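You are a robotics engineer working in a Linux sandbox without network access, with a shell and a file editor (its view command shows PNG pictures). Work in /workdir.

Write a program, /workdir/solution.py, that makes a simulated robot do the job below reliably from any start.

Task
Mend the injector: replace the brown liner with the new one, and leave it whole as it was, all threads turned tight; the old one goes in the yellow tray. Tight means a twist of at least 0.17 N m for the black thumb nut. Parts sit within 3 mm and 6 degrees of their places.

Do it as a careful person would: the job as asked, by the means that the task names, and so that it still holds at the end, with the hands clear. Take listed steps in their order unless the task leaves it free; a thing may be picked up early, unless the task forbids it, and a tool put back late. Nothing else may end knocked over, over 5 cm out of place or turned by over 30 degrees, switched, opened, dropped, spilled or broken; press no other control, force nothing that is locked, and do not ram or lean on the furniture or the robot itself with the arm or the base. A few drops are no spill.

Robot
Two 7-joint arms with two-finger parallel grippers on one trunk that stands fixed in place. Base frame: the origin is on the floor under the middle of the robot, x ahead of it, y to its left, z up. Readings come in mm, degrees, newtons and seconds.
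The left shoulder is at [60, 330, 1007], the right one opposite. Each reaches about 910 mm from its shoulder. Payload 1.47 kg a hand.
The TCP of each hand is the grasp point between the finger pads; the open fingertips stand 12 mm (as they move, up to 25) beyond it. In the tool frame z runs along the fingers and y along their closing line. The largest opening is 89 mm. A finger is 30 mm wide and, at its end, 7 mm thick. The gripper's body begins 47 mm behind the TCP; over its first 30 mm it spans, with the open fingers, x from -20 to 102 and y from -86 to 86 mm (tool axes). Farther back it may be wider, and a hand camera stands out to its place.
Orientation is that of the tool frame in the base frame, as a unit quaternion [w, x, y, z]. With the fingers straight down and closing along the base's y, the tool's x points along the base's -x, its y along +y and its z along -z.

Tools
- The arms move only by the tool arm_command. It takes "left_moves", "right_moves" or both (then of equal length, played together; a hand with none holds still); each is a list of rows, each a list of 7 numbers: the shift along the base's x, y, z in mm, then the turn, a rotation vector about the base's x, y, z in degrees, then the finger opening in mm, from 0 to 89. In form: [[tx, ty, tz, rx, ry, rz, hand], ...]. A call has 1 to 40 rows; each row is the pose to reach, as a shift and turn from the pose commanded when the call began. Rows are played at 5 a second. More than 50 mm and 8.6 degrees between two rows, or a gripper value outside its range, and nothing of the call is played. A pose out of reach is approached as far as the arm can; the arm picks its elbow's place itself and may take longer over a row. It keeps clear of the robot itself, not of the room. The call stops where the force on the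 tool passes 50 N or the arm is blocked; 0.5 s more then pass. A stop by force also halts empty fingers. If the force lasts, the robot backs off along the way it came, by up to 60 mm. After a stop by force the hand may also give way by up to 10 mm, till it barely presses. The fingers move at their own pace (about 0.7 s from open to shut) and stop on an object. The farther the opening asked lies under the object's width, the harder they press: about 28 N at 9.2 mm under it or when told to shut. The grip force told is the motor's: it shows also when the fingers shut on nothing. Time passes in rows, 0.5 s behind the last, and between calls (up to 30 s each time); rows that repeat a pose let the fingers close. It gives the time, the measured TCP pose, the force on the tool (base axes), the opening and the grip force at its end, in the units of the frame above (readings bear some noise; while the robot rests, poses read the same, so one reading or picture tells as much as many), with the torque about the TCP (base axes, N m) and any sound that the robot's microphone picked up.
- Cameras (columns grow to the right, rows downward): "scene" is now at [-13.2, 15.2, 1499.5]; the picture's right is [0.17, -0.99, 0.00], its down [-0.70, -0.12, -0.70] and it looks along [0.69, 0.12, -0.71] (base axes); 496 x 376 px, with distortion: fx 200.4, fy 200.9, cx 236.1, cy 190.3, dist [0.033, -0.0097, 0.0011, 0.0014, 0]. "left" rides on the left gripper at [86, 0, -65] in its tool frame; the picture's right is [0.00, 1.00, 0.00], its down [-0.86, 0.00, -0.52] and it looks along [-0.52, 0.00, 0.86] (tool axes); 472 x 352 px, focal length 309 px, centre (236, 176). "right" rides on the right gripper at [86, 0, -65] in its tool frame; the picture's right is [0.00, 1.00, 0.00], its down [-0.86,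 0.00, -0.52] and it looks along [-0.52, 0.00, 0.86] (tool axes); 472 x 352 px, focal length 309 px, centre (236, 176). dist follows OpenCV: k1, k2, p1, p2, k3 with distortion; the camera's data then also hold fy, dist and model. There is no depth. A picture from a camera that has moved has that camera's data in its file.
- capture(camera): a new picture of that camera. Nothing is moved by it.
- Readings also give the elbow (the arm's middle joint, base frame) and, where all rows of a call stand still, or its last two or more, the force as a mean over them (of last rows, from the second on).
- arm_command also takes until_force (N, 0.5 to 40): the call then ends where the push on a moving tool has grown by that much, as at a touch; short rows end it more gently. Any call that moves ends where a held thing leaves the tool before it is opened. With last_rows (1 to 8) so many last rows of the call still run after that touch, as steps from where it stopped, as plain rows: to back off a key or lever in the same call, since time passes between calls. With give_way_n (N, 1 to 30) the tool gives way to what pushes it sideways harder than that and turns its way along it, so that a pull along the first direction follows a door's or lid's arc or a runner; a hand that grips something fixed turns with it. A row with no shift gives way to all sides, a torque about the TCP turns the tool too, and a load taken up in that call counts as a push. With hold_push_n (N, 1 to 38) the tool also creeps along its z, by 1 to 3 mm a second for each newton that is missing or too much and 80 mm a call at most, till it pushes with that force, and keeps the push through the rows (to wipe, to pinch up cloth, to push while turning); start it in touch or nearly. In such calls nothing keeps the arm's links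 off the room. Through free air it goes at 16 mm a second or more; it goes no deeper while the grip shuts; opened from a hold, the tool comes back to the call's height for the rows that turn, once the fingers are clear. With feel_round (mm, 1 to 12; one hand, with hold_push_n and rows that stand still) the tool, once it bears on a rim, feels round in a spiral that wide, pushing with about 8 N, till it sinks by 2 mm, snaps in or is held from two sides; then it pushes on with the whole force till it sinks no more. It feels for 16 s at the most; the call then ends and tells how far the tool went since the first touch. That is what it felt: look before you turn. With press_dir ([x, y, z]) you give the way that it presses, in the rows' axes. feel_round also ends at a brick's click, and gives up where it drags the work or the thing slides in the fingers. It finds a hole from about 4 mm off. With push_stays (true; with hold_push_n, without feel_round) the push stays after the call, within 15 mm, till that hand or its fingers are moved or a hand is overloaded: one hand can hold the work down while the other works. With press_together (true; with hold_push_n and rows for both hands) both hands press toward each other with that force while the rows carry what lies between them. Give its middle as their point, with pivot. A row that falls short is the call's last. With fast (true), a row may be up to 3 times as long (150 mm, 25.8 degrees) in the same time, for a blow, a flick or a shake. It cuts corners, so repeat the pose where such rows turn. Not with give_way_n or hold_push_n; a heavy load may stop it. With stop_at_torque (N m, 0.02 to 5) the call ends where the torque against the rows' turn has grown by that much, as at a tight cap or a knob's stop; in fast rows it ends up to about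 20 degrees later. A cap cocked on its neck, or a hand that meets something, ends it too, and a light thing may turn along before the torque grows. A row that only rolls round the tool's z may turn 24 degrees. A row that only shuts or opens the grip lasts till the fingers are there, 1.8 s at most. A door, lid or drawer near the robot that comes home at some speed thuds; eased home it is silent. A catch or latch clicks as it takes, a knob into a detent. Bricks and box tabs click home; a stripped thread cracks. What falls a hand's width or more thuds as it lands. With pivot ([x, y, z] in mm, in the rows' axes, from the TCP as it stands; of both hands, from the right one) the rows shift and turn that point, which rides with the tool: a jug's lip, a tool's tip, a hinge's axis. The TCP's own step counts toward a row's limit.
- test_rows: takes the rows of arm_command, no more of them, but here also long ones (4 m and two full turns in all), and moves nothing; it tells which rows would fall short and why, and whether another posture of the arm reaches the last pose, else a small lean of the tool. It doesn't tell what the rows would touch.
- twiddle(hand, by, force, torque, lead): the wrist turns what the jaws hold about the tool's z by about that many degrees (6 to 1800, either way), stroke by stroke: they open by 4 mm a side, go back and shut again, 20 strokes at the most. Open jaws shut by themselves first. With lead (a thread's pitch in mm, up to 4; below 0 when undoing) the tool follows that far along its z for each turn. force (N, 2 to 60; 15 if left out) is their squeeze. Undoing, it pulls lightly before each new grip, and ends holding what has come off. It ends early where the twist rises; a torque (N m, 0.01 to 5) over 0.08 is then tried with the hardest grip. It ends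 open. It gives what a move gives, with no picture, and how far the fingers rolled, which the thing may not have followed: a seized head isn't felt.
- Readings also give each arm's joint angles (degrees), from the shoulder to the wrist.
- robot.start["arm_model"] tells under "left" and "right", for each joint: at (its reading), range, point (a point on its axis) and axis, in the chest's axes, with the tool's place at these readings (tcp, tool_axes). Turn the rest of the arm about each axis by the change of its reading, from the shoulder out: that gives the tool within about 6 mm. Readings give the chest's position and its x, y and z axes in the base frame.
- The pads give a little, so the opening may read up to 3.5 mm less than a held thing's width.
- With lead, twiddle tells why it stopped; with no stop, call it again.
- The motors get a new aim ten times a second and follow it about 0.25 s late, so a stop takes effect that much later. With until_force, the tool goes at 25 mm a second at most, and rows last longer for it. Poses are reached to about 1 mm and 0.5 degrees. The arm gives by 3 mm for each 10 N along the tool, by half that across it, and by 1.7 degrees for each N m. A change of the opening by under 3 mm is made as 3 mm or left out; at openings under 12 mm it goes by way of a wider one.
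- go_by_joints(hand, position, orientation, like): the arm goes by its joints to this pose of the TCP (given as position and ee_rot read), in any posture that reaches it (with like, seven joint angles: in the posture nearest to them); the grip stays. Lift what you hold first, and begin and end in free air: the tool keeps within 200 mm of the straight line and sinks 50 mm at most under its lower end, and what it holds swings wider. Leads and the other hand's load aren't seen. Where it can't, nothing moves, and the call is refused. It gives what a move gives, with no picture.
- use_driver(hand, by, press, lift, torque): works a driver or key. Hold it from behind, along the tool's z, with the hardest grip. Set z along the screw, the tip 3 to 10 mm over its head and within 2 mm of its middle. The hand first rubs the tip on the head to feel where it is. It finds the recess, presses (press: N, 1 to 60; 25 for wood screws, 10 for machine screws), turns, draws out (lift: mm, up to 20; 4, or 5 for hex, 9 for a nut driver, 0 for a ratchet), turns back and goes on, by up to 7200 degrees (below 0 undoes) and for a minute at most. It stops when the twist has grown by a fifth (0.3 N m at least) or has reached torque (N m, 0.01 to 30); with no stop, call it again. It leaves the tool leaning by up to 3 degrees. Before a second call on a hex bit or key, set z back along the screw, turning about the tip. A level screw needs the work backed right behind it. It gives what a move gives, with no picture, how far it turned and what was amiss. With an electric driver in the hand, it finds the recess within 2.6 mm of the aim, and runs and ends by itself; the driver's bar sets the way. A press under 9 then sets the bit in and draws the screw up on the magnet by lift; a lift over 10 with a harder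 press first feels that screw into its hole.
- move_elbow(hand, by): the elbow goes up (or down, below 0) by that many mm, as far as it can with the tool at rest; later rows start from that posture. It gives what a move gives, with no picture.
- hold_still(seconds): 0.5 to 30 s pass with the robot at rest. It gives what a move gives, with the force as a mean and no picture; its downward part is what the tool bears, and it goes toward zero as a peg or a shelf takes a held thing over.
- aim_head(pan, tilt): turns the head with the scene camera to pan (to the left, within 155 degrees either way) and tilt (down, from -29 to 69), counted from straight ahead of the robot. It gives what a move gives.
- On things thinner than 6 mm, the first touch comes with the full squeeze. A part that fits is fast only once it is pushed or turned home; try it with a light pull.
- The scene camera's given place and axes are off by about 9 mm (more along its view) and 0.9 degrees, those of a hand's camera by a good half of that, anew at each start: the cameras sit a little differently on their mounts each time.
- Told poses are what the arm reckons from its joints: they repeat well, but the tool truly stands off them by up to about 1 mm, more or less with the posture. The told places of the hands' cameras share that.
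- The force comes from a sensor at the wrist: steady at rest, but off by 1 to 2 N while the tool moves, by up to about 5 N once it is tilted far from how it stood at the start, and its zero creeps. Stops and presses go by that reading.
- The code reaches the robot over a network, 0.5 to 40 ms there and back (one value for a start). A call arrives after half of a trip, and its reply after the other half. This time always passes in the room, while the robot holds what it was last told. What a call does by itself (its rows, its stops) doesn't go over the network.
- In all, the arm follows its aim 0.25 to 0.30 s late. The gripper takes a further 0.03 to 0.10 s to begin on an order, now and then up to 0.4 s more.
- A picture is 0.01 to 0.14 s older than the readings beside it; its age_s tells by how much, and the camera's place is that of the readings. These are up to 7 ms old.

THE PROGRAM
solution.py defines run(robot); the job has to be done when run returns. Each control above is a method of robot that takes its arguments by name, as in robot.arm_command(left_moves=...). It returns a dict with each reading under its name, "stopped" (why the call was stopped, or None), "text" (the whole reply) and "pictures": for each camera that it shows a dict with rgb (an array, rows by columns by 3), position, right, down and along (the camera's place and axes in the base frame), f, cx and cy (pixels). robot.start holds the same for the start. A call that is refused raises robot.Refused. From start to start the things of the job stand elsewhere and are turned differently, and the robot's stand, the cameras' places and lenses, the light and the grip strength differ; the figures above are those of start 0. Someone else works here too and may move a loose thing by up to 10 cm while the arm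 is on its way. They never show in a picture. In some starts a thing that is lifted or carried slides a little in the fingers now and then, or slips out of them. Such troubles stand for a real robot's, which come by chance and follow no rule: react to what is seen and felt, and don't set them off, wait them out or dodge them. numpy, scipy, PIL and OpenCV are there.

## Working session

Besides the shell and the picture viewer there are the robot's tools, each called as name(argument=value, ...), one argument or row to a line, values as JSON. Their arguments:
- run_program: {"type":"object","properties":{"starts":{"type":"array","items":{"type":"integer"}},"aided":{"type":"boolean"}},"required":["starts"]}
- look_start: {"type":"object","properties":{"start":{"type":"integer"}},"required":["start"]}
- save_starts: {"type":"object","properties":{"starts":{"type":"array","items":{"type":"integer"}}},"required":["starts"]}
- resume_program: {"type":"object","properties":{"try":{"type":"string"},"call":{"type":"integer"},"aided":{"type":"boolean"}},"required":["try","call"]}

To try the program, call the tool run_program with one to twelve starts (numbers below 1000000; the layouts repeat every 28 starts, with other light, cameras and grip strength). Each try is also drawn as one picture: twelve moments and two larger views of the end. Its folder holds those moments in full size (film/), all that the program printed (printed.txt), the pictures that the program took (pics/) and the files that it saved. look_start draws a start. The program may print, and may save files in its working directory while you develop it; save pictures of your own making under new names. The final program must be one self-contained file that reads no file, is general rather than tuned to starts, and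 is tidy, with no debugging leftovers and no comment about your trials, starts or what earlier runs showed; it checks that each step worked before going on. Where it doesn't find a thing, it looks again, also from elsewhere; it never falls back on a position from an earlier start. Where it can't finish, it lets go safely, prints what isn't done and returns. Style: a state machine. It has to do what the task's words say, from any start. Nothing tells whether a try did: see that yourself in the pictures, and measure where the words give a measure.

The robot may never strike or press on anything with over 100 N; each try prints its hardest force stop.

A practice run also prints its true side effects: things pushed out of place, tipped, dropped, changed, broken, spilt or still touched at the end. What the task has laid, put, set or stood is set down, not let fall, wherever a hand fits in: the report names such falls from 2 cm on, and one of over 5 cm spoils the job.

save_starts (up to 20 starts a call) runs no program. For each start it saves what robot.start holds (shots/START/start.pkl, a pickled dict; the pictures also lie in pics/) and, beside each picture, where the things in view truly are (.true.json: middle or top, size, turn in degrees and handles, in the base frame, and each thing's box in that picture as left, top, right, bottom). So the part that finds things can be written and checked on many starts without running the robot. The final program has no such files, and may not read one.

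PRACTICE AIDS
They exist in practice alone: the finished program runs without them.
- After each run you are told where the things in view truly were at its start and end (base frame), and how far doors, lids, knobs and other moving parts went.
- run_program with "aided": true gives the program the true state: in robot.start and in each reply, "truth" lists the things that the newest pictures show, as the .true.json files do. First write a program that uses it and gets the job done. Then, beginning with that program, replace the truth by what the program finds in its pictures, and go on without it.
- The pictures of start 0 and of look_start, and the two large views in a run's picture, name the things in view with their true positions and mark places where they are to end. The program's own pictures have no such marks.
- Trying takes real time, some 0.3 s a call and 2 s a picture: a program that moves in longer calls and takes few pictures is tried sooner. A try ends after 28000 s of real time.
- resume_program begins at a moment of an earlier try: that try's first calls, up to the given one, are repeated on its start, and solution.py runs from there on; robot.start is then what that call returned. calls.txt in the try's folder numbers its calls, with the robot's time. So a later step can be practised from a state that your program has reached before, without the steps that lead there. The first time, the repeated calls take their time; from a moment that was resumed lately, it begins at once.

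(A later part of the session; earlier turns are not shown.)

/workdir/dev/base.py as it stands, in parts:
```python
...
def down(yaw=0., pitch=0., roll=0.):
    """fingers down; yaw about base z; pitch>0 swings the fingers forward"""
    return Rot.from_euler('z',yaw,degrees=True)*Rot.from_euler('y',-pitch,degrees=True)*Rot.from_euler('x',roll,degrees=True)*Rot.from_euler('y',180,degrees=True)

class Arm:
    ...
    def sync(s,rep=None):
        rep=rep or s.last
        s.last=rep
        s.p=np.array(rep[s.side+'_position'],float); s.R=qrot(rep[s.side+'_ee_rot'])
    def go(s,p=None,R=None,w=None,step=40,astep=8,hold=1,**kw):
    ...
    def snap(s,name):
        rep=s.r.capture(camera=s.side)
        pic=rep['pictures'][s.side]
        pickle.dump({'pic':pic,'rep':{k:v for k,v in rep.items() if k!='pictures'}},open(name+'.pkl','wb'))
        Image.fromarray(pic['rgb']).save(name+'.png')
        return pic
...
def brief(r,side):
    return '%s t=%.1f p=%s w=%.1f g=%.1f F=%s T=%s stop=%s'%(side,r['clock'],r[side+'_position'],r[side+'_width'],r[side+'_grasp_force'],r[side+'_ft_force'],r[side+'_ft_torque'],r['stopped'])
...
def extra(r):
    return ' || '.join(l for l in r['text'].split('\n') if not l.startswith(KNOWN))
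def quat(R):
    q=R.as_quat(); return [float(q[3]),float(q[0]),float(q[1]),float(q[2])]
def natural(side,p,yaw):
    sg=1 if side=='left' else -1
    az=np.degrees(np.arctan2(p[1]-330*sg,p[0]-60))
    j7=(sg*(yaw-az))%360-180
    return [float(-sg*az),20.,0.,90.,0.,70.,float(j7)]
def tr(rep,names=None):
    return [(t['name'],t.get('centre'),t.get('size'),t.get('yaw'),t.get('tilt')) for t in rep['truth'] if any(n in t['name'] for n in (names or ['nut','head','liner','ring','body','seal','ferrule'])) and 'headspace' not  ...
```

```bash
cd /workdir
tail -1 runs/009_start9/calls.txt
cat dev/base.py > solution.py; cat >> solution.py <<'EOF'
def run(robot):
    L=Arm(robot,'left')
    c=np.array([575.8,119.1,0]); yaw=21; a=np.radians(-69); u=np.array([np.cos(a),np.sin(a),0]); v=np.array([-u[1],u[0],0])
    def T(*n): print('   ',[(t[0][:9],t[1],t[3],t[4]) for t in tr(robot.hold_still(seconds=0.5),n)])
    def touch(z,f=2,step=2,tag=''):
        r=L.go([L.p[0],L.p[1],z],step=step,until_force=f); print('touch',tag,brief(r,'left')[5:95]); return r
    def at(p,z): return [p[0],p[1],z]
    P=[545.2,369.8]
    L.go(at(P,930),w=26); L.go(at(P,800)); L.go(at(P,775.7),step=6); L.go(w=8,hold=3); L.go(at(P,900)); L.go(at(c,900)); L.go(at(c,876)); L.snap('ringabove')
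    for d in [(1,0),(-1,0),(2,0),(-2,0),(0,1.5),(0,-1.5)]:
        L.go([c[0]+d[0],c[1]+d[1],874]); r=touch(860,step=1,tag=d); L.go(at(L.p,874),step=6)
    L.go(at(c,874)); touch(845,step=1); L.go(w=24,hold=3); L.go(at(c,885)); L.snap('ringon'); T('ring','new','body'); L.go(at(c,930))
    P=[600,270.2]
    L.go(at(P,930),w=45); L.go(at(P,810)); L.snap('headhover'); L.go(at(P,776.2),step=8); L.go(w=0,hold=3); L.go(at(P,900)); L.go(at(c,900)); L.go(at(c,882)); L.snap('headabove'); T('injector head')
    for d in [(0,0),(1,0),(-1,0),(2,0),(-2,0),(0,1),(0,-1),(0,2),(0,-2)]:
        L.go(at(c+d[0]*u+d[1]*v,880)); r=touch(848,step=1,tag=d); L.go(at(L.p,880),step=6)
    L.go(at(c+2.5*u,880)); touch(848,step=1)
    r=robot.arm_command(left_moves=[[0,0,0,0,0,0,0]]*5,hold_push_n=5,feel_round=4); print(brief(r,'left'),extra(r)); L.sync(r)
    L.go(w=45,hold=3); L.go(at(c,890)); L.snap('headon'); T('injector'); L.go(at(c,930))
    for k,(sg,P) in enumerate([(-1,[529.8,269.8]),(1,[530.2,319.6])]):
        n=c+sg*45*u
        L.go(at(P,930),w=40); L.go(at(P,815)); L.snap('nuthover%d'%k); L.go(at(P,785),step=8); L.go(w=0,hold=3); L.go(at(P,910)); L.go(at(n,910)); L.go(at(n,890)); L.snap('nutabove%d'%k)
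        for d in ([(0,0),(1,0),(-1,0),(2,0),(-2,0),(0,2),(0,-2),(3,0)] if k==0 else []):
            L.go(at(n+d[0]*u+d[1]*v,888)); r=touch(868,step=1,tag=d); L.go(at(L.p,888),step=6)
        L.go(at(n,888)); touch(868,step=1); T('nut')
        for j in range(5):
            r=robot.twiddle(hand='left',by=1800,lead=0.8,force=30,torque=0.22); print(brief(r,'left'),extra(r)); T('nut','body')
            if r['stopped']: break
        L.sync(r); L.w=r['left_width']; L.snap('nuton%d'%k)
        L.go(w=0,hold=3); print(L.last['left_joint angles'])
        for i in range(8):
            r=L.go(R=Rot.from_euler('z',-2,degrees=True)*L.R,hold=2); print('  ',r['left_ft_torque'][2],end='')
            if abs(r['left_ft_torque'][2])>0.3: break
        print(); L.go(w=36,hold=3); L.go(at(L.p,930)); T('nut','body')
        r=robot.go_by_joints(hand='left',position=[540,250,950],orientation=quat(down(111)),like=natural('left',[540,250,950],111)); L.sync(r)
EOF
```

```text
256 734.3 s arm_command
```

resume_program(
  try="009_start9",
  call=256,
  aided=true,
)

```text
start 9: the program ran to its end; ended at 1327 s after 166 calls; force stops 0; side effects: none; picture: runs/010_start9/film.png
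truly, at the start (base frame, mm): injector body middle [576.0, 119.0, 799.0], turned -69.0 degrees; new liner middle [670.0, 362.0, 793.0], turned -82.0 degrees; injector head middle [576.0, 119.0, 844.0], turned -69.0 degrees; black thumb nut middle [560.0, 161.0, 846.0], turned -69.0 degrees; black thumb nut middle [592.0, 77.0, 846.0], turned -69.0 degrees; split scrap top [626.0, -100.0, 754.0], turned -82.0 degrees; yellow tray middle [626.0, -100.0, 762.0], turned -82.0 degrees; liner holder middle [670.0, 362.0, 767.0], turned -82.0 degrees
truly, at the end (base frame, mm): injector body middle [574.0, 118.0, 799.0], turned -69.0 degrees; injector head middle [574.0, 118.0, 844.0], turned -69.0 degrees; black thumb nut middle [558.0, 160.0, 846.0], turned -45.0 degrees; black thumb nut middle [591.0, 76.0, 846.0], turned 13.0 degrees; brown liner middle [599.0, -60.0, 793.0], turned -69.0 degrees; split scrap top [626.0, -100.0, 754.0], turned -82.0 degrees; liner holder middle [670.0, 361.0, 767.0], turned -82.0 degrees; yellow tray middle [626.0, -100.0, 762.0], turned -82.0 degrees; injector leaflet middle [970.0, 343.0, 883.0], turned -86.0 degrees
119.0, 799.0], -68.0, 0), ('black thu', [558.0, 161.0, 849.0], 175.0, 0), ('black thu', [530.0, 319.0, 760.0], -174.0, 0)]
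left t=1058.4 p=[558.2, 161.2, 878.8] w=37.1 g=0.0 F=[-0.3, 0.6, -0.4] T=[-0.08, -0.09, 0.0] stop=None fingers rolled: 910.0 || strokes: 6
    [('injector ', [574.0, 119.0, 799.0], -68.0, 0), ('black thu', [558.0, 161.0, 847.0], -15.0, 0), ('black thu', [530.0, 319.0, 760.0], -174.0, 0)]
left t=1098.6 p=[558.1, 161.4, 878.0] w=37.1 g=0.0 F=[-0.1, 0.6, -0.4] T=[-0.09, -0.04, 0.0] stop=the twist at the wrist rose to the torque asked for fingers rolled: 340.0 || strokes: 4 || stopped: the twist at the wrist rose to the torque asked for
    [('injector ', [574.0, 119.0, 799.0], -68.0, 0), ('black thu', [558.0, 161.0, 846.0], -33.0, 0), ('black thu', [530.0, 319.0, 760.0], -174.0, 0)]
[-12.6, 20.3, 34.9, 109.9, -15.2, 55.5, -108.8]
   0.21   0.15   0.18   0.19   0.25   0.2   0.22   0.22
    [('injector ', [574.0, 119.0, 799.0], -68.0, 0), ('black thu', [558.0, 161.0, 846.0], -45.0, 0), ('black thu', [530.0, 319.0, 760.0], -174.0, 0)]
stopped: stopped in row 6 (left hand): the force on the tool changed by as much
touch  t=1130.0 p=[592.2, 76.8, 884.1] w=24.1 g=28.1 F=[0.0, 0.8, -0.3] T=[-0.08, -0.01, 0.0] sto
    [('black thu', [558.0, 161.0, 846.0], -45.0, 0), ('black thu', [593.0, 76.0, 859.0], -174.0, 0)]
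left t=1199.4 p=[590.5, 77.7, 879.3] w=37.1 g=0.1 F=[0.2, 0.6, -0.5] T=[-0.09, -0.01, 0.0] stop=None fingers rolled: 1040.0 || strokes: 7
    [('injector ', [574.0, 119.0, 799.0], -68.0, 0), ('black thu', [558.0, 161.0, 846.0], -45.0, 0), ('black thu', [591.0, 77.0, 849.0], -135.0, 0)]
left t=1260.9 p=[590.5, 76.9, 877.7] w=37.1 g=0.1 F=[0.3, 0.5, -0.7] T=[-0.07, 0.01, 0.02] stop=None fingers rolled: 900.0 || strokes: 6
    [('injector ', [574.0, 118.0, 799.0], -69.0, 0), ('black thu', [558.0, 160.0, 846.0], -45.0, 0), ('black thu', [591.0, 76.0, 847.0], 45.0, 0)]
left t=1308.9 p=[591.7, 75.6, 879.6] w=0.0 g=22.8 F=[-0.1, 0.6, 0.6] T=[-0.1, 0.01, 0.01] stop=the grip shut on nothing fingers rolled: 387.0 || strokes: 4 || stopped: the grip shut on nothing
    [('injector ', [574.0, 118.0, 799.0], -69.0, 0), ('black thu', [558.0, 160.0, 846.0], -45.0, 0), ('black thu', [591.0, 76.0, 846.0], 13.0, 0)]
[22.2, 27.9, 4.4, 94.0, -3.3, 58.6, 27.2]
   0.0   0.01   0.01   0.01   0.0   0.01   0.01   0.01
    [('injector ', [574.0, 118.0, 799.0], -69.0, 0), ('black thu', [558.0, 160.0, 846.0], -45.0, 0), ('black thu', [591.0, 76.0, 846.0], 13.0, 0)]
```

```bash
cd /workdir; cat $(ls -d runs/* | tail -1)/printed.txt | grep -v '^stopped: stopped in row .*force on the tool changed'| cut -c1-330 | head -70
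```

```text
touch (1, 0) t=750.6 p=[576.3, 118.7, 859.7] w=15.0 g=18.0 F=[-0.4, 0.5, 0.0] T=[-0.06, -0.07, 0.03] st
touch (-1, 0) t=756.2 p=[574.5, 119.0, 861.6] w=15.0 g=19.0 F=[0.8, 0.7, -0.5] T=[-0.01, -0.09, 0.01] st
touch (2, 0) t=761.0 p=[577.1, 118.5, 867.8] w=15.0 g=18.5 F=[-0.6, 0.8, -0.2] T=[-0.03, -0.02, 0.01] s
touch (-2, 0) t=766.6 p=[574.6, 118.9, 859.7] w=15.0 g=18.2 F=[0.2, 0.3, 0.1] T=[-0.02, -0.03, 0.02] sto
touch (0, 1.5) t=772.5 p=[576.4, 120.5, 860.4] w=15.0 g=19.1 F=[-0.1, 0.3, 0.0] T=[-0.06, -0.02, 0.04] st
touch (0, -1.5) t=777.0 p=[576.5, 117.7, 868.5] w=15.0 g=18.5 F=[-0.1, 1.0, 0.1] T=[-0.08, 0.0, 0.02] stop
touch  t=784.6 p=[576.0, 119.2, 851.0] w=15.0 g=18.5 F=[-0.5, 0.5, 0.6] T=[-0.07, -0.06, 0.02] st
    [('injector ', [576.0, 119.0, 799.0], -69.0, 0), ('new liner', [576.0, 119.0, 805.0], -68.0, 0), ('graphite ', [576.0, 119.0, 830.0], -69.0, 0)]
    [('injector ', [576.0, 119.0, 874.0], -69.0, 0)]
touch (0, 0) t=808.9 p=[575.7, 119.1, 851.9] w=30.1 g=28.1 F=[-0.1, 0.3, 0.2] T=[0.05, -0.02, 0.03] sto
touch (1, 0) t=814.0 p=[575.7, 118.5, 873.2] w=30.1 g=28.0 F=[-0.1, 0.7, -0.5] T=[0.0, -0.03, 0.03] sto
touch (-1, 0) t=822.9 p=[575.8, 119.6, 852.2] w=30.1 g=27.5 F=[0.0, 0.0, 0.0] T=[0.05, -0.05, 0.0] stop=
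touch (2, 0) t=827.6 p=[576.0, 117.4, 874.3] w=30.1 g=27.8 F=[-0.5, 1.1, -0.5] T=[-0.04, -0.05, 0.02] s
touch (-2, 0) t=836.2 p=[575.7, 120.3, 852.0] w=30.1 g=28.0 F=[0.2, 0.1, 0.2] T=[-0.04, -0.04, 0.02] sto
touch (0, 1) t=845.5 p=[576.4, 119.6, 852.0] w=30.1 g=27.4 F=[-0.1, 0.5, -0.4] T=[-0.1, -0.05, 0.02] st
touch (0, -1) t=851.6 p=[575.1, 119.6, 867.1] w=30.1 g=27.6 F=[0.7, 0.6, -1.6] T=[-0.04, -0.09, 0.0] sto
touch (0, 2) t=856.5 p=[577.3, 119.5, 873.3] w=30.1 g=28.0 F=[-0.3, 0.4, -0.4] T=[-0.02, -0.01, 0.02] s
touch (0, -2) t=861.0 p=[574.9, 118.9, 873.5] w=30.1 g=28.0 F=[0.4, 0.9, 0.2] T=[-0.02, -0.07, 0.03] sto
touch  t=865.4 p=[576.0, 115.7, 875.0] w=30.1 g=27.9 F=[-0.2, 0.8, 0.0] T=[-0.07, -0.04, 0.01] st
left t=871.1 p=[575.8, 118.8, 852.1] w=30.1 g=27.7 F=[-0.5, 0.6, 0.4] T=[0.04, 0.01, 0.03] stop=stopped in row 5 (left hand): it sank and bears again, or is held from two sides; the commanded pose is now the measured one left joints allow a turn about the tool's z of: [130.0, -260.0] || the left tool went since the first touch: 
    [('injector ', [576.0, 119.0, 799.0], -69.0, 0), ('injector ', [576.0, 118.0, 844.0], -69.0, 0), ('injector ', [970.0, 343.0, 883.0], -86.0, 0)]
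touch (0, 0) t=889.2 p=[559.8, 161.4, 881.7] w=24.1 g=27.8 F=[-0.2, 0.3, 0.1] T=[0.02, -0.05, 0.03] sto
touch (1, 0) t=893.2 p=[560.3, 160.4, 883.2] w=24.1 g=28.3 F=[-0.1, 0.3, 0.0] T=[0.01, -0.06, 0.02] sto
touch (-1, 0) t=897.4 p=[559.3, 161.5, 881.5] w=24.1 g=27.7 F=[0.0, 0.6, -0.6] T=[-0.04, -0.03, 0.02] st
touch (2, 0) t=901.4 p=[560.4, 159.4, 883.5] w=24.1 g=27.7 F=[-0.1, 0.4, 0.1] T=[-0.05, -0.08, 0.02] st
touch (-2, 0) t=906.7 p=[558.9, 162.3, 875.6] w=24.1 g=28.1 F=[0.7, -0.3, 0.1] T=[-0.04, -0.04, 0.0] sto
touch (0, 2) t=910.9 p=[561.4, 162.2, 883.7] w=24.1 g=27.7 F=[0.0, 0.3, -0.2] T=[-0.03, -0.07, 0.01] st
touch (0, -2) t=914.6 p=[557.9, 160.4, 883.7] w=24.1 g=27.7 F=[-0.1, 0.0, -0.2] T=[-0.01, -0.07, 0.01] s
touch (3, 0) t=918.4 p=[560.4, 158.6, 883.8] w=24.1 g=27.7 F=[-0.2, 0.4, 0.0] T=[-0.04, -0.07, 0.01] st
touch  t=922.2 p=[560.2, 161.4, 883.7] w=24.1 g=27.9 F=[-0.2, 0.5, -0.2] T=[-0.06, -0.03, 0.01] s
    [('black thu', [561.0, 160.0, 859.0], 96.0, 0), ('black thu', [530.0, 319.0, 760.0], -174.0, 0)]
left t=990.4 p=[557.7, 160.6, 880.7] w=37.4 g=0.0 F=[0.2, 0.4, -0.2] T=[-0.04, -0.01, 0.01] stop=None fingers rolled: 1000.0 || strokes: 7
    [('injector ', [574.0, 119.0, 799.0], -68.0, 0), ('black thu', [558.0, 161.0, 849.0], 175.0, 0), ('black thu', [530.0, 319.0, 760.0], -174.0, 0)]
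left t=1058.4 p=[558.2, 161.2, 878.8] w=37.1 g=0.0 F=[-0.3, 0.6, -0.4] T=[-0.08, -0.09, 0.0] stop=None fingers rolled: 910.0 || strokes: 6
    [('injector ', [574.0, 119.0, 799.0], -68.0, 0), ('black thu', [558.0, 161.0, 847.0], -15.0, 0), ('black thu', [530.0, 319.0, 760.0], -174.0, 0)]
left t=1098.6 p=[558.1, 161.4, 878.0] w=37.1 g=0.0 F=[-0.1, 0.6, -0.4] T=[-0.09, -0.04, 0.0] stop=the twist at the wrist rose to the torque asked for fingers rolled: 340.0 || strokes: 4 || stopped: the twist at the wrist rose to the torque asked for
    [('injector ', [574.0, 119.0, 799.0], -68.0, 0), ('black thu', [558.0, 161.0, 846.0], -33.0, 0), ('black thu', [530.0, 319.0, 760.0], -174.0, 0)]
[-12.6, 20.3, 34.9, 109.9, -15.2, 55.5, -108.8]
   0.21   0.15   0.18   0.19   0.25   0.2   0.22   0.22
    [('injector ', [574.0, 119.0, 799.0], -68.0, 0), ('black thu', [558.0, 161.0, 846.0], -45.0, 0), ('black thu', [530.0, 319.0, 760.0], -174.0, 0)]
touch  t=1130.0 p=[592.2, 76.8, 884.1] w=24.1 g=28.1 F=[0.0, 0.8, -0.3] T=[-0.08, -0.01, 0.0] sto
    [('black thu', [558.0, 161.0, 846.0], -45.0, 0), ('black thu', [593.0, 76.0, 859.0], -174.0, 0)]
left t=1199.4 p=[590.5, 77.7, 879.3] w=37.1 g=0.1 F=[0.2, 0.6, -0.5] T=[-0.09, -0.01, 0.0] stop=None fingers rolled: 1040.0 || strokes: 7
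    [('injector ', [574.0, 119.0, 799.0], -68.0, 0), ('black thu', [558.0, 161.0, 846.0], -45.0, 0), ('black thu', [591.0, 77.0, 849.0], -135.0, 0)]
left t=1260.9 p=[590.5, 76.9, 877.7] w=37.1 g=0.1 F=[0.3, 0.5, -0.7] T=[-0.07, 0.01, 0.02] stop=None fingers rolled: 900.0 || strokes: 6
    [('injector ', [574.0, 118.0, 799.0], -69.0, 0), ('black thu', [558.0, 160.0, 846.0], -45.0, 0), ('black thu', [591.0, 76.0, 847.0], 45.0, 0)]
left t=1308.9 p=[591.7, 75.6, 879.6] w=0.0 g=22.8 F=[-0.1, 0.6, 0.6] T=[-0.1, 0.01, 0.01] stop=the grip shut on nothing fingers rolled: 387.0 || strokes: 4 || stopped: the grip shut on nothing
    [('injector ', [574.0, 118.0, 799.0], -69.0, 0), ('black thu', [558.0, 160.0, 846.0], -45.0, 0), ('black thu', [591.0, 76.0, 846.0], 13.0, 0)]
[22.2, 27.9, 4.4, 94.0, -3.3, 58.6, 27.2]
   0.0   0.01   0.01   0.01   0.0   0.01   0.01   0.01
    [('injector ', [574.0, 118.0, 799.0], -69.0, 0), ('black thu', [558.0, 160.0, 846.0], -45.0, 0), ('black thu', [591.0, 76.0, 846.0], 13.0, 0)]
```

```bash
cd /workdir
tail -1 runs/010_start9/calls.txt
cat dev/base.py > solution.py; cat >> solution.py <<'EOF'
def run(robot):
    L=Arm(robot,'left')
    def T(*n): return [(t[0][:9],t[1],t[3],t[4]) for t in tr(L.last,n)]
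    def at(p,z): return [p[0],p[1],z]
    for k,n in enumerate([[558.1,160.6],[590.6,76.2]]):
        L.go(at(n,930),down(111),w=35); L.go(R=down(221)); L.go(at(n,869),step=10); r=L.go(w=0,hold=3); print(brief(r,'left'))
        if k==1:
            for i in range(10): r=L.go(R=Rot.from_euler('z',6,degrees=True)*L.R,hold=2); print(r['left_ft_torque'][2],end=' ')
            print()
        for i in range(36):
            r=L.go(R=Rot.from_euler('z',-5,degrees=True)*L.R,hold=2); print(r['left_ft_torque'][2],end=' ')
            if i%6==5: print(T('nut','body'),r['left_ft_force'],extra(r)[55:])
            if abs(r['left_ft_torque'][2])>0.6: break
        print(); L.go(w=36,hold=3); L.go(at(L.p,930)); print(T('nut','body'))
EOF
```

```text
422 1326.9 s go_by_joints
```

resume_program(
  try="010_start9",
  call=422,
  aided=true,
)

```text
start 9: the program ran to its end; ended at 1446 s after 94 calls; force stops 0; side effects: none; picture: runs/011_start9/film.png
truly, at the start (base frame, mm): injector body middle [576.0, 119.0, 799.0], turned -69.0 degrees; new liner middle [670.0, 362.0, 793.0], turned -82.0 degrees; injector head middle [576.0, 119.0, 844.0], turned -69.0 degrees; black thumb nut middle [560.0, 161.0, 846.0], turned -69.0 degrees; black thumb nut middle [592.0, 77.0, 846.0], turned -69.0 degrees; split scrap top [626.0, -100.0, 754.0], turned -82.0 degrees; yellow tray middle [626.0, -100.0, 762.0], turned -82.0 degrees; liner holder middle [670.0, 362.0, 767.0], turned -82.0 degrees
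truly, at the end (base frame, mm): injector body middle [575.0, 118.0, 799.0], turned -69.0 degrees; new liner middle [575.0, 118.0, 805.0], turned -68.0 degrees; injector head middle [575.0, 117.0, 844.0], turned -69.0 degrees; black thumb nut middle [559.0, 160.0, 846.0], turned -59.0 degrees; black thumb nut middle [591.0, 76.0, 846.0], turned -7.0 degrees; brown liner middle [599.0, -60.0, 793.0], turned -69.0 degrees; split scrap top [626.0, -100.0, 754.0], turned -82.0 degrees; yellow tray middle [626.0, -100.0, 762.0], turned -82.0 degrees; liner holder middle [670.0, 361.0, 767.0], turned -82.0 degrees; headspace cap middle [905.0, -110.0, 821.0], turned -90.0 degrees; headspace vial middle [905.0, -110.0, 787.0], turned -90.0 degrees; preparation rack middle [940.0, 0.0, 761.0], turned -90.0 degrees; headspace cap middle [913.0, -162.0, 821.0], turned -90.0 degrees; headspace vial middle [913.0, -162.0, 787.0], turned -90.0 degrees; headspace cap middle [905.0, -214.0, 821.0], turned -90.0 degrees
hu', [591.0, 76.0, 846.0], 13.0, 0)] [-0.6, 2.9, -0.2]  -180.0]
0.18 0.1 0.14 0.25 0.35 0.24 [('injector ', [575.0, 118.0, 799.0], -69.0, 0), ('black thu', [558.0, 160.0, 846.0], -56.0, 0), ('black thu', [591.0, 76.0, 846.0], 13.0, 0)] [-0.2, 0.6, 0.2]  -210.0]
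0.18 0.24 0.07 0.2 0.29 0.31 [('injector ', [575.0, 118.0, 799.0], -69.0, 0), ('black thu', [558.0, 160.0, 846.0], -57.0, 0), ('black thu', [591.0, 76.0, 846.0], 13.0, 0)] [1.1, 1.0, -0.3]  -240.0]
0.25 0.21 0.12 0.15 0.29 0.29 [('injector ', [575.0, 118.0, 799.0], -69.0, 0), ('black thu', [558.0, 160.0, 846.0], -58.0, 0), ('black thu', [591.0, 76.0, 846.0], 13.0, 0)] [-0.4, 1.4, 0.3]  -270.0]
0.25 0.13 0.16 0.11 0.25 0.34 [('injector ', [575.0, 118.0, 799.0], -69.0, 0), ('black thu', [558.0, 160.0, 846.0], -59.0, 0), ('black thu', [591.0, 76.0, 846.0], 13.0, 0)] [-0.5, 3.0, -0.1] -300.0]

[('injector ', [575.0, 118.0, 799.0], -69.0, 0), ('black thu', [558.0, 160.0, 846.0], -59.0, 0), ('black thu', [591.0, 76.0, 846.0], 13.0, 0)]
left t=1389.9 p=[590.5, 76.3, 869.2] w=24.8 g=28.1 F=[-1.9, 2.1, 0.7] T=[-0.07, 0.12, 0.02] stop=None
-0.08 -0.07 -0.05 -0.05 -0.03 -0.03 0.01 0.03 0.02 0.02 
-0.01 0.02 -0.01 0.02 0.03 0.07 [('injector ', [575.0, 118.0, 799.0], -69.0, 0), ('black thu', [558.0, 160.0, 846.0], -59.0, 0), ('black thu', [591.0, 76.0, 846.0], 43.0, 0)] [-0.3, 0.6, -0.7]  -110.0]
0.07 0.08 0.08 0.1 0.12 0.09 [('injector ', [575.0, 118.0, 799.0], -69.0, 0), ('black thu', [559.0, 160.0, 846.0], -59.0, 0), ('black thu', [591.0, 76.0, 846.0], 18.0, 0)] [-3.4, 1.5, 0.0]  -140.0]
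0.1 0.17 0.21 0.24 0.28 0.29 [('injector ', [575.0, 118.0, 799.0], -69.0, 0), ('black thu', [559.0, 160.0, 846.0], -59.0, 0), ('black thu', [591.0, 76.0, 846.0], 0.0, 0)] [-3.4, 4.6, 0.6]  -170.0]
0.28 0.18 0.26 0.14 0.14 0.18 [('injector ', [575.0, 118.0, 799.0], -69.0, 0), ('black thu', [559.0, 160.0, 846.0], -59.0, 0), ('black thu', [591.0, 76.0, 846.0], -4.0, 0)] [-0.1, 3.1, -0.6]  -200.0]
0.29 0.18 0.27 0.14 0.18 0.14 [('injector ', [575.0, 118.0, 799.0], -69.0, 0), ('black thu', [559.0, 160.0, 846.0], -59.0, 0), ('black thu', [591.0, 76.0, 846.0], -6.0, 0)] [0.3, 2.2, -0.5]  -230.0]
0.25 0.23 0.19 0.14 0.14 0.1 [('injector ', [575.0, 118.0, 799.0], -69.0, 0), ('black thu', [559.0, 160.0, 846.0], -59.0, 0), ('black thu', [591.0, 76.0, 846.0], -7.0, 0)] [-0.2, 0.6, -0.6]  -260.0]

[('injector ', [575.0, 118.0, 799.0], -69.0, 0), ('black thu', [559.0, 160.0, 846.0], -59.0, 0), ('black thu', [591.0, 76.0, 846.0], -7.0, 0)]
```

```bash
cd /workdir; cat $(ls -d runs/* | tail -1)/printed.txt | cut -c1-330 | head -70
```

```text
left t=1335.7 p=[557.7, 160.3, 869.1] w=24.8 g=27.8 F=[-1.7, 2.7, -0.4] T=[-0.24, -0.2, 0.07] stop=None
0.08 0.17 0.28 0.2 0.2 0.2 [('injector ', [575.0, 118.0, 799.0], -69.0, 0), ('black thu', [558.0, 160.0, 846.0], -53.0, 0), ('black thu', [591.0, 76.0, 846.0], 13.0, 0)] [-1.9, 2.7, 0.5]  -150.0]
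0.24 0.11 0.1 0.25 0.38 0.25 [('injector ', [575.0, 118.0, 799.0], -69.0, 0), ('black thu', [558.0, 160.0, 846.0], -54.0, 0), ('black thu', [591.0, 76.0, 846.0], 13.0, 0)] [-0.6, 2.9, -0.2]  -180.0]
0.18 0.1 0.14 0.25 0.35 0.24 [('injector ', [575.0, 118.0, 799.0], -69.0, 0), ('black thu', [558.0, 160.0, 846.0], -56.0, 0), ('black thu', [591.0, 76.0, 846.0], 13.0, 0)] [-0.2, 0.6, 0.2]  -210.0]
0.18 0.24 0.07 0.2 0.29 0.31 [('injector ', [575.0, 118.0, 799.0], -69.0, 0), ('black thu', [558.0, 160.0, 846.0], -57.0, 0), ('black thu', [591.0, 76.0, 846.0], 13.0, 0)] [1.1, 1.0, -0.3]  -240.0]
0.25 0.21 0.12 0.15 0.29 0.29 [('injector ', [575.0, 118.0, 799.0], -69.0, 0), ('black thu', [558.0, 160.0, 846.0], -58.0, 0), ('black thu', [591.0, 76.0, 846.0], 13.0, 0)] [-0.4, 1.4, 0.3]  -270.0]
0.25 0.13 0.16 0.11 0.25 0.34 [('injector ', [575.0, 118.0, 799.0], -69.0, 0), ('black thu', [558.0, 160.0, 846.0], -59.0, 0), ('black thu', [591.0, 76.0, 846.0], 13.0, 0)] [-0.5, 3.0, -0.1] -300.0]

[('injector ', [575.0, 118.0, 799.0], -69.0, 0), ('black thu', [558.0, 160.0, 846.0], -59.0, 0), ('black thu', [591.0, 76.0, 846.0], 13.0, 0)]
left t=1389.9 p=[590.5, 76.3, 869.2] w=24.8 g=28.1 F=[-1.9, 2.1, 0.7] T=[-0.07, 0.12, 0.02] stop=None
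-0.08 -0.07 -0.05 -0.05 -0.03 -0.03 0.01 0.03 0.02 0.02 
-0.01 0.02 -0.01 0.02 0.03 0.07 [('injector ', [575.0, 118.0, 799.0], -69.0, 0), ('black thu', [558.0, 160.0, 846.0], -59.0, 0), ('black thu', [591.0, 76.0, 846.0], 43.0, 0)] [-0.3, 0.6, -0.7]  -110.0]
0.07 0.08 0.08 0.1 0.12 0.09 [('injector ', [575.0, 118.0, 799.0], -69.0, 0), ('black thu', [559.0, 160.0, 846.0], -59.0, 0), ('black thu', [591.0, 76.0, 846.0], 18.0, 0)] [-3.4, 1.5, 0.0]  -140.0]
0.1 0.17 0.21 0.24 0.28 0.29 [('injector ', [575.0, 118.0, 799.0], -69.0, 0), ('black thu', [559.0, 160.0, 846.0], -59.0, 0), ('black thu', [591.0, 76.0, 846.0], 0.0, 0)] [-3.4, 4.6, 0.6]  -170.0]
0.28 0.18 0.26 0.14 0.14 0.18 [('injector ', [575.0, 118.0, 799.0], -69.0, 0), ('black thu', [559.0, 160.0, 846.0], -59.0, 0), ('black thu', [591.0, 76.0, 846.0], -4.0, 0)] [-0.1, 3.1, -0.6]  -200.0]
0.29 0.18 0.27 0.14 0.18 0.14 [('injector ', [575.0, 118.0, 799.0], -69.0, 0), ('black thu', [559.0, 160.0, 846.0], -59.0, 0), ('black thu', [591.0, 76.0, 846.0], -6.0, 0)] [0.3, 2.2, -0.5]  -230.0]
0.25 0.23 0.19 0.14 0.14 0.1 [('injector ', [575.0, 118.0, 799.0], -69.0, 0), ('black thu', [559.0, 160.0, 846.0], -59.0, 0), ('black thu', [591.0, 76.0, 846.0], -7.0, 0)] [-0.2, 0.6, -0.6]  -260.0]

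[('injector ', [575.0, 118.0, 799.0], -69.0, 0), ('black thu', [559.0, 160.0, 846.0], -59.0, 0), ('black thu', [591.0, 76.0, 846.0], -7.0, 0)]
```

```bash
cd /workdir
python3 - <<'EOF'
import pickle,glob,numpy as np
from scipy.spatial.transform import Rotation as Rot
np.set_printoptions(precision=3,suppress=True,linewidth=150)
def show(pic,rep,side,tag):
    q=rep[side+'_ee_rot']; R=Rot.from_quat([*q[1:],q[0]]).as_matrix(); p=np.array(rep[side+'_position'])
    C=np.stack([pic['right'],pic['down'],pic['along']],1)
    N=np.array([[0,1,0],[-0.855,0,-0.5187],[-0.5187,0,0.855]]).T
    print(tag,R.T@(pic['position']-p),Rot.from_matrix(R.T@C@N.T).as_rotvec(degrees=True),pic['f'],pic['cx'],pic['cy'],pic['age_s'])
for f in sorted(glob.glob('runs/007_start9/A*.pkl')):
    d=pickle.load(open(f,'rb')); show(d['pic'],d['rep'],'left',f[-6:])
for s in range(8):
    d=pickle.load(open(f'shots/{s}/start.pkl','rb'))
    for side in('left','right'): show(d['pictures'][side],d,side,f'{s}{side[0]}')
EOF
```

```text
Traceback (most recent call last):
  File "<stdin>", line 10, in <module>
  File "<stdin>", line 5, in show
KeyError: 'left_ee_rot'
```

```bash
cd /workdir; python3 - <<'EOF'
import pickle,glob,numpy as np
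from scipy.spatial.transform import Rotation as Rot
np.set_printoptions(precision=3,suppress=True,linewidth=150)
print(pickle.load(open('runs/007_start9/A0.pkl','rb'))['rep'])
def show(pic,rep,side,tag):
    q=rep[side+'_ee_rot']; R=Rot.from_quat([*q[1:],q[0]]).as_matrix(); p=np.array(rep[side+'_position'])
    C=np.stack([pic['right'],pic['down'],pic['along']],1)
    N=np.array([[0,1,0],[-0.855,0,-0.5187],[-0.5187,0,0.855]]).T
    print(tag,R.T@(pic['position']-p),Rot.from_matrix(R.T@C@N.T).as_rotvec(degrees=True),pic['f'],pic['cx'],pic['cy'],pic['age_s'])
for s in range(10):
    d=pickle.load(open(f'shots/{s}/start.pkl','rb'))
    for side in('left','right'): show(d['pictures'][side],d,side,f'{s}{side[0]}')
EOF
```

```text
{'stopped': None, 'text': 'taken', 'taken': '', 'truth': [{'name': 'injector body', 'centre': [576.0, 119.0, 799.0], 'size': [150.0, 120.0, 99.0], 'yaw': -69.0, 'tilt': 0, 'foot_top_z': [750.0, 849.0]}, {'name': 'injector head', 'centre': [576.0, 119.0, 844.0], 'size': [112.0, 30.0, 36.0], 'yaw': -69.0, 'tilt': 0, 'foot_top_z': [826.0, 862.0]}, {'name': 'black thumb nut', 'centre': [560.0, 161.0, 846.0], 'size': [25.0, 25.0, 20.0], 'yaw': -69.0, 'tilt': 0, 'foot_top_z': [836.0, 856.0]}, {'name': 'black thumb nut', 'centre': [592.0, 77.0, 846.0], 'size': [25.0, 25.0, 20.0], 'yaw': -69.0, 'tilt': 0, 'foot_top_z': [836.0, 856.0]}, {'name': 'split scrap', 'top': [626.0, -100.0, 754.0], 'size': [104.0, 124.0], 'yaw': -82.0}, {'name': 'yellow tray', 'centre': [626.0, -100.0, 762.0], 'size': [110.0, 130.0, 24.0], 'yaw': -82.0, 'tilt': 0, 'foot_top_z': [750.0, 774.0]}, {'name': 'liner holder', 'centre': [670.0, 362.0, 767.0], 'size': [70.0, 60.0, 35.0], 'yaw': -82.0, 'tilt': 0, 'foot_top_z': [750.0, 785.0]}, {'name': 'vial cap', 'centre': [904.0, 50.0, 782.0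], 'size': [12.0, 12.0, 7.0], 'yaw': -90.0, 'tilt': 0, 'foot_top_z': [779.0, 786.0]}, {'name': 'vial cap', 'centre': [904.0, 7.0, 782.0], 'size': [12.0, 12.0, 7.0], 'yaw': -90.0, 'tilt': 0, 'foot_top_z': [779.0, 786.0]}, {'name': 'vial cap', 'centre': [904.0, -51.0, 782.0], 'size': [12.0, 12.0, 7.0], 'yaw': -90.0, 'tilt': 0, 'foot_top_z': [779.0, 786.0]}, {'name': 'sample vial', 'centre': [904.0, -51.0, 768.0], 'size': [12.0, 12.0, 31.0], 'yaw': -90.0, 'tilt': 0, 'foot_top_z': [753.0, 784.0]}, {'name': 'vial cap', 'centre': [947.0, 50.0, 782.0], 'size': [12.0, 12.0, 7.0], 'yaw': -90.0, 'tilt': 0, 'foot_top_z': [779.0, 786.0]}, {'name': 'vial cap', 'centre': [947.0, -7.0, 782.0], 'size': [12.0, 12.0, 7.0], 'yaw': -90.0, 'tilt': 0, 'foot_top_z': [779.0, 786.0]}, {'name': 'preparation rack', 'centre': [940.0, 0.0, 761.0], 'size': [122.0, 93.0, 22.0], 'yaw': -90.0, 'tilt': 0, 'foot_top_z': [750.0, 772.0]}, {'name': 'headspace vial', 'centre': [905.0, -110.0, 787.0], 'size': [22.0, 22.0, 74.0], 'yaw': -90.0, 'tilt': 0, 'foot_top_z': [750.0, 823.0]}]}
0l [ 88.    0.2 -64. ] [-0.063 -0.     0.013] 308.8 236.0 176.0 0.035
0r [ 86.902   0.726 -64.8  ] [-0.109  0.013 -0.   ] 308.8 236.0 176.0 0.028
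1l [ 84.6    -0.169 -63.9  ] [ 0.028  0.129 -0.092] 308.8 236.0 176.0 0.048
1r [ 85.9  -0.8 -65. ] [ 0.019  0.146 -0.056] 308.8 236.0 176.0 0.048
2l [ 86.3   1.6 -64.2] [0.035 0.2   0.152] 308.8 236.0 176.0 0.083
2r [ 85.401   0.458 -64.599] [0.052 0.188 0.087] 308.8 236.0 176.0 0.096
3l [ 85.128  -0.5   -64.13 ] [-0.042  0.111  0.006] 308.8 236.0 176.0 0.046
3r [ 86.271  -0.971 -64.675] [ 0.022  0.112 -0.026] 308.8 236.0 176.0 0.054
4l [ 86.2    -0.973 -63.302] [-0.028  0.084  0.016] 308.8 236.0 176.0 0.028
4r [ 87.     -0.174 -64.8  ] [-0.035  0.03   0.011] 308.8 236.0 176.0 0.041
5l [ 85.749  -1.24  -64.136] [-0.036  0.18  -0.013] 308.8 236.0 176.0 0.035
5r [ 86.531  -0.413 -64.625] [-0.026  0.137  0.029] 308.8 236.0 176.0 0.049
6l [ 85.2  -0.1 -64. ] [0.053 0.18  0.01 ] 308.8 236.0 176.0 0.043
6r [ 86.2  -0.7 -64.8] [0.007 0.149 0.03 ] 308.8 236.0 176.0 0.05
7l [ 87.372  -0.828 -64.173] [0.024 0.14  0.023] 308.8 236.0 176.0 0.097
7r [ 86.9   0.4 -64.8] [ 0.066  0.075 -0.061] 308.8 236.0 176.0 0.1
8l [ 86.2  -1.2 -64.2] [0.05  0.129 0.097] 308.8 236.0 176.0 0.044
8r [ 86.871  -0.571 -64.675] [ 0.048  0.174 -0.005] 308.8 236.0 176.0 0.051
9l [ 87.472   0.531 -63.974] [0.127 0.15  0.04 ] 308.8 236.0 176.0 0.124
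9r [ 86.6   1.1 -64.8] [ 0.056  0.139 -0.   ] 308.8 236.0 176.0 0.117
```

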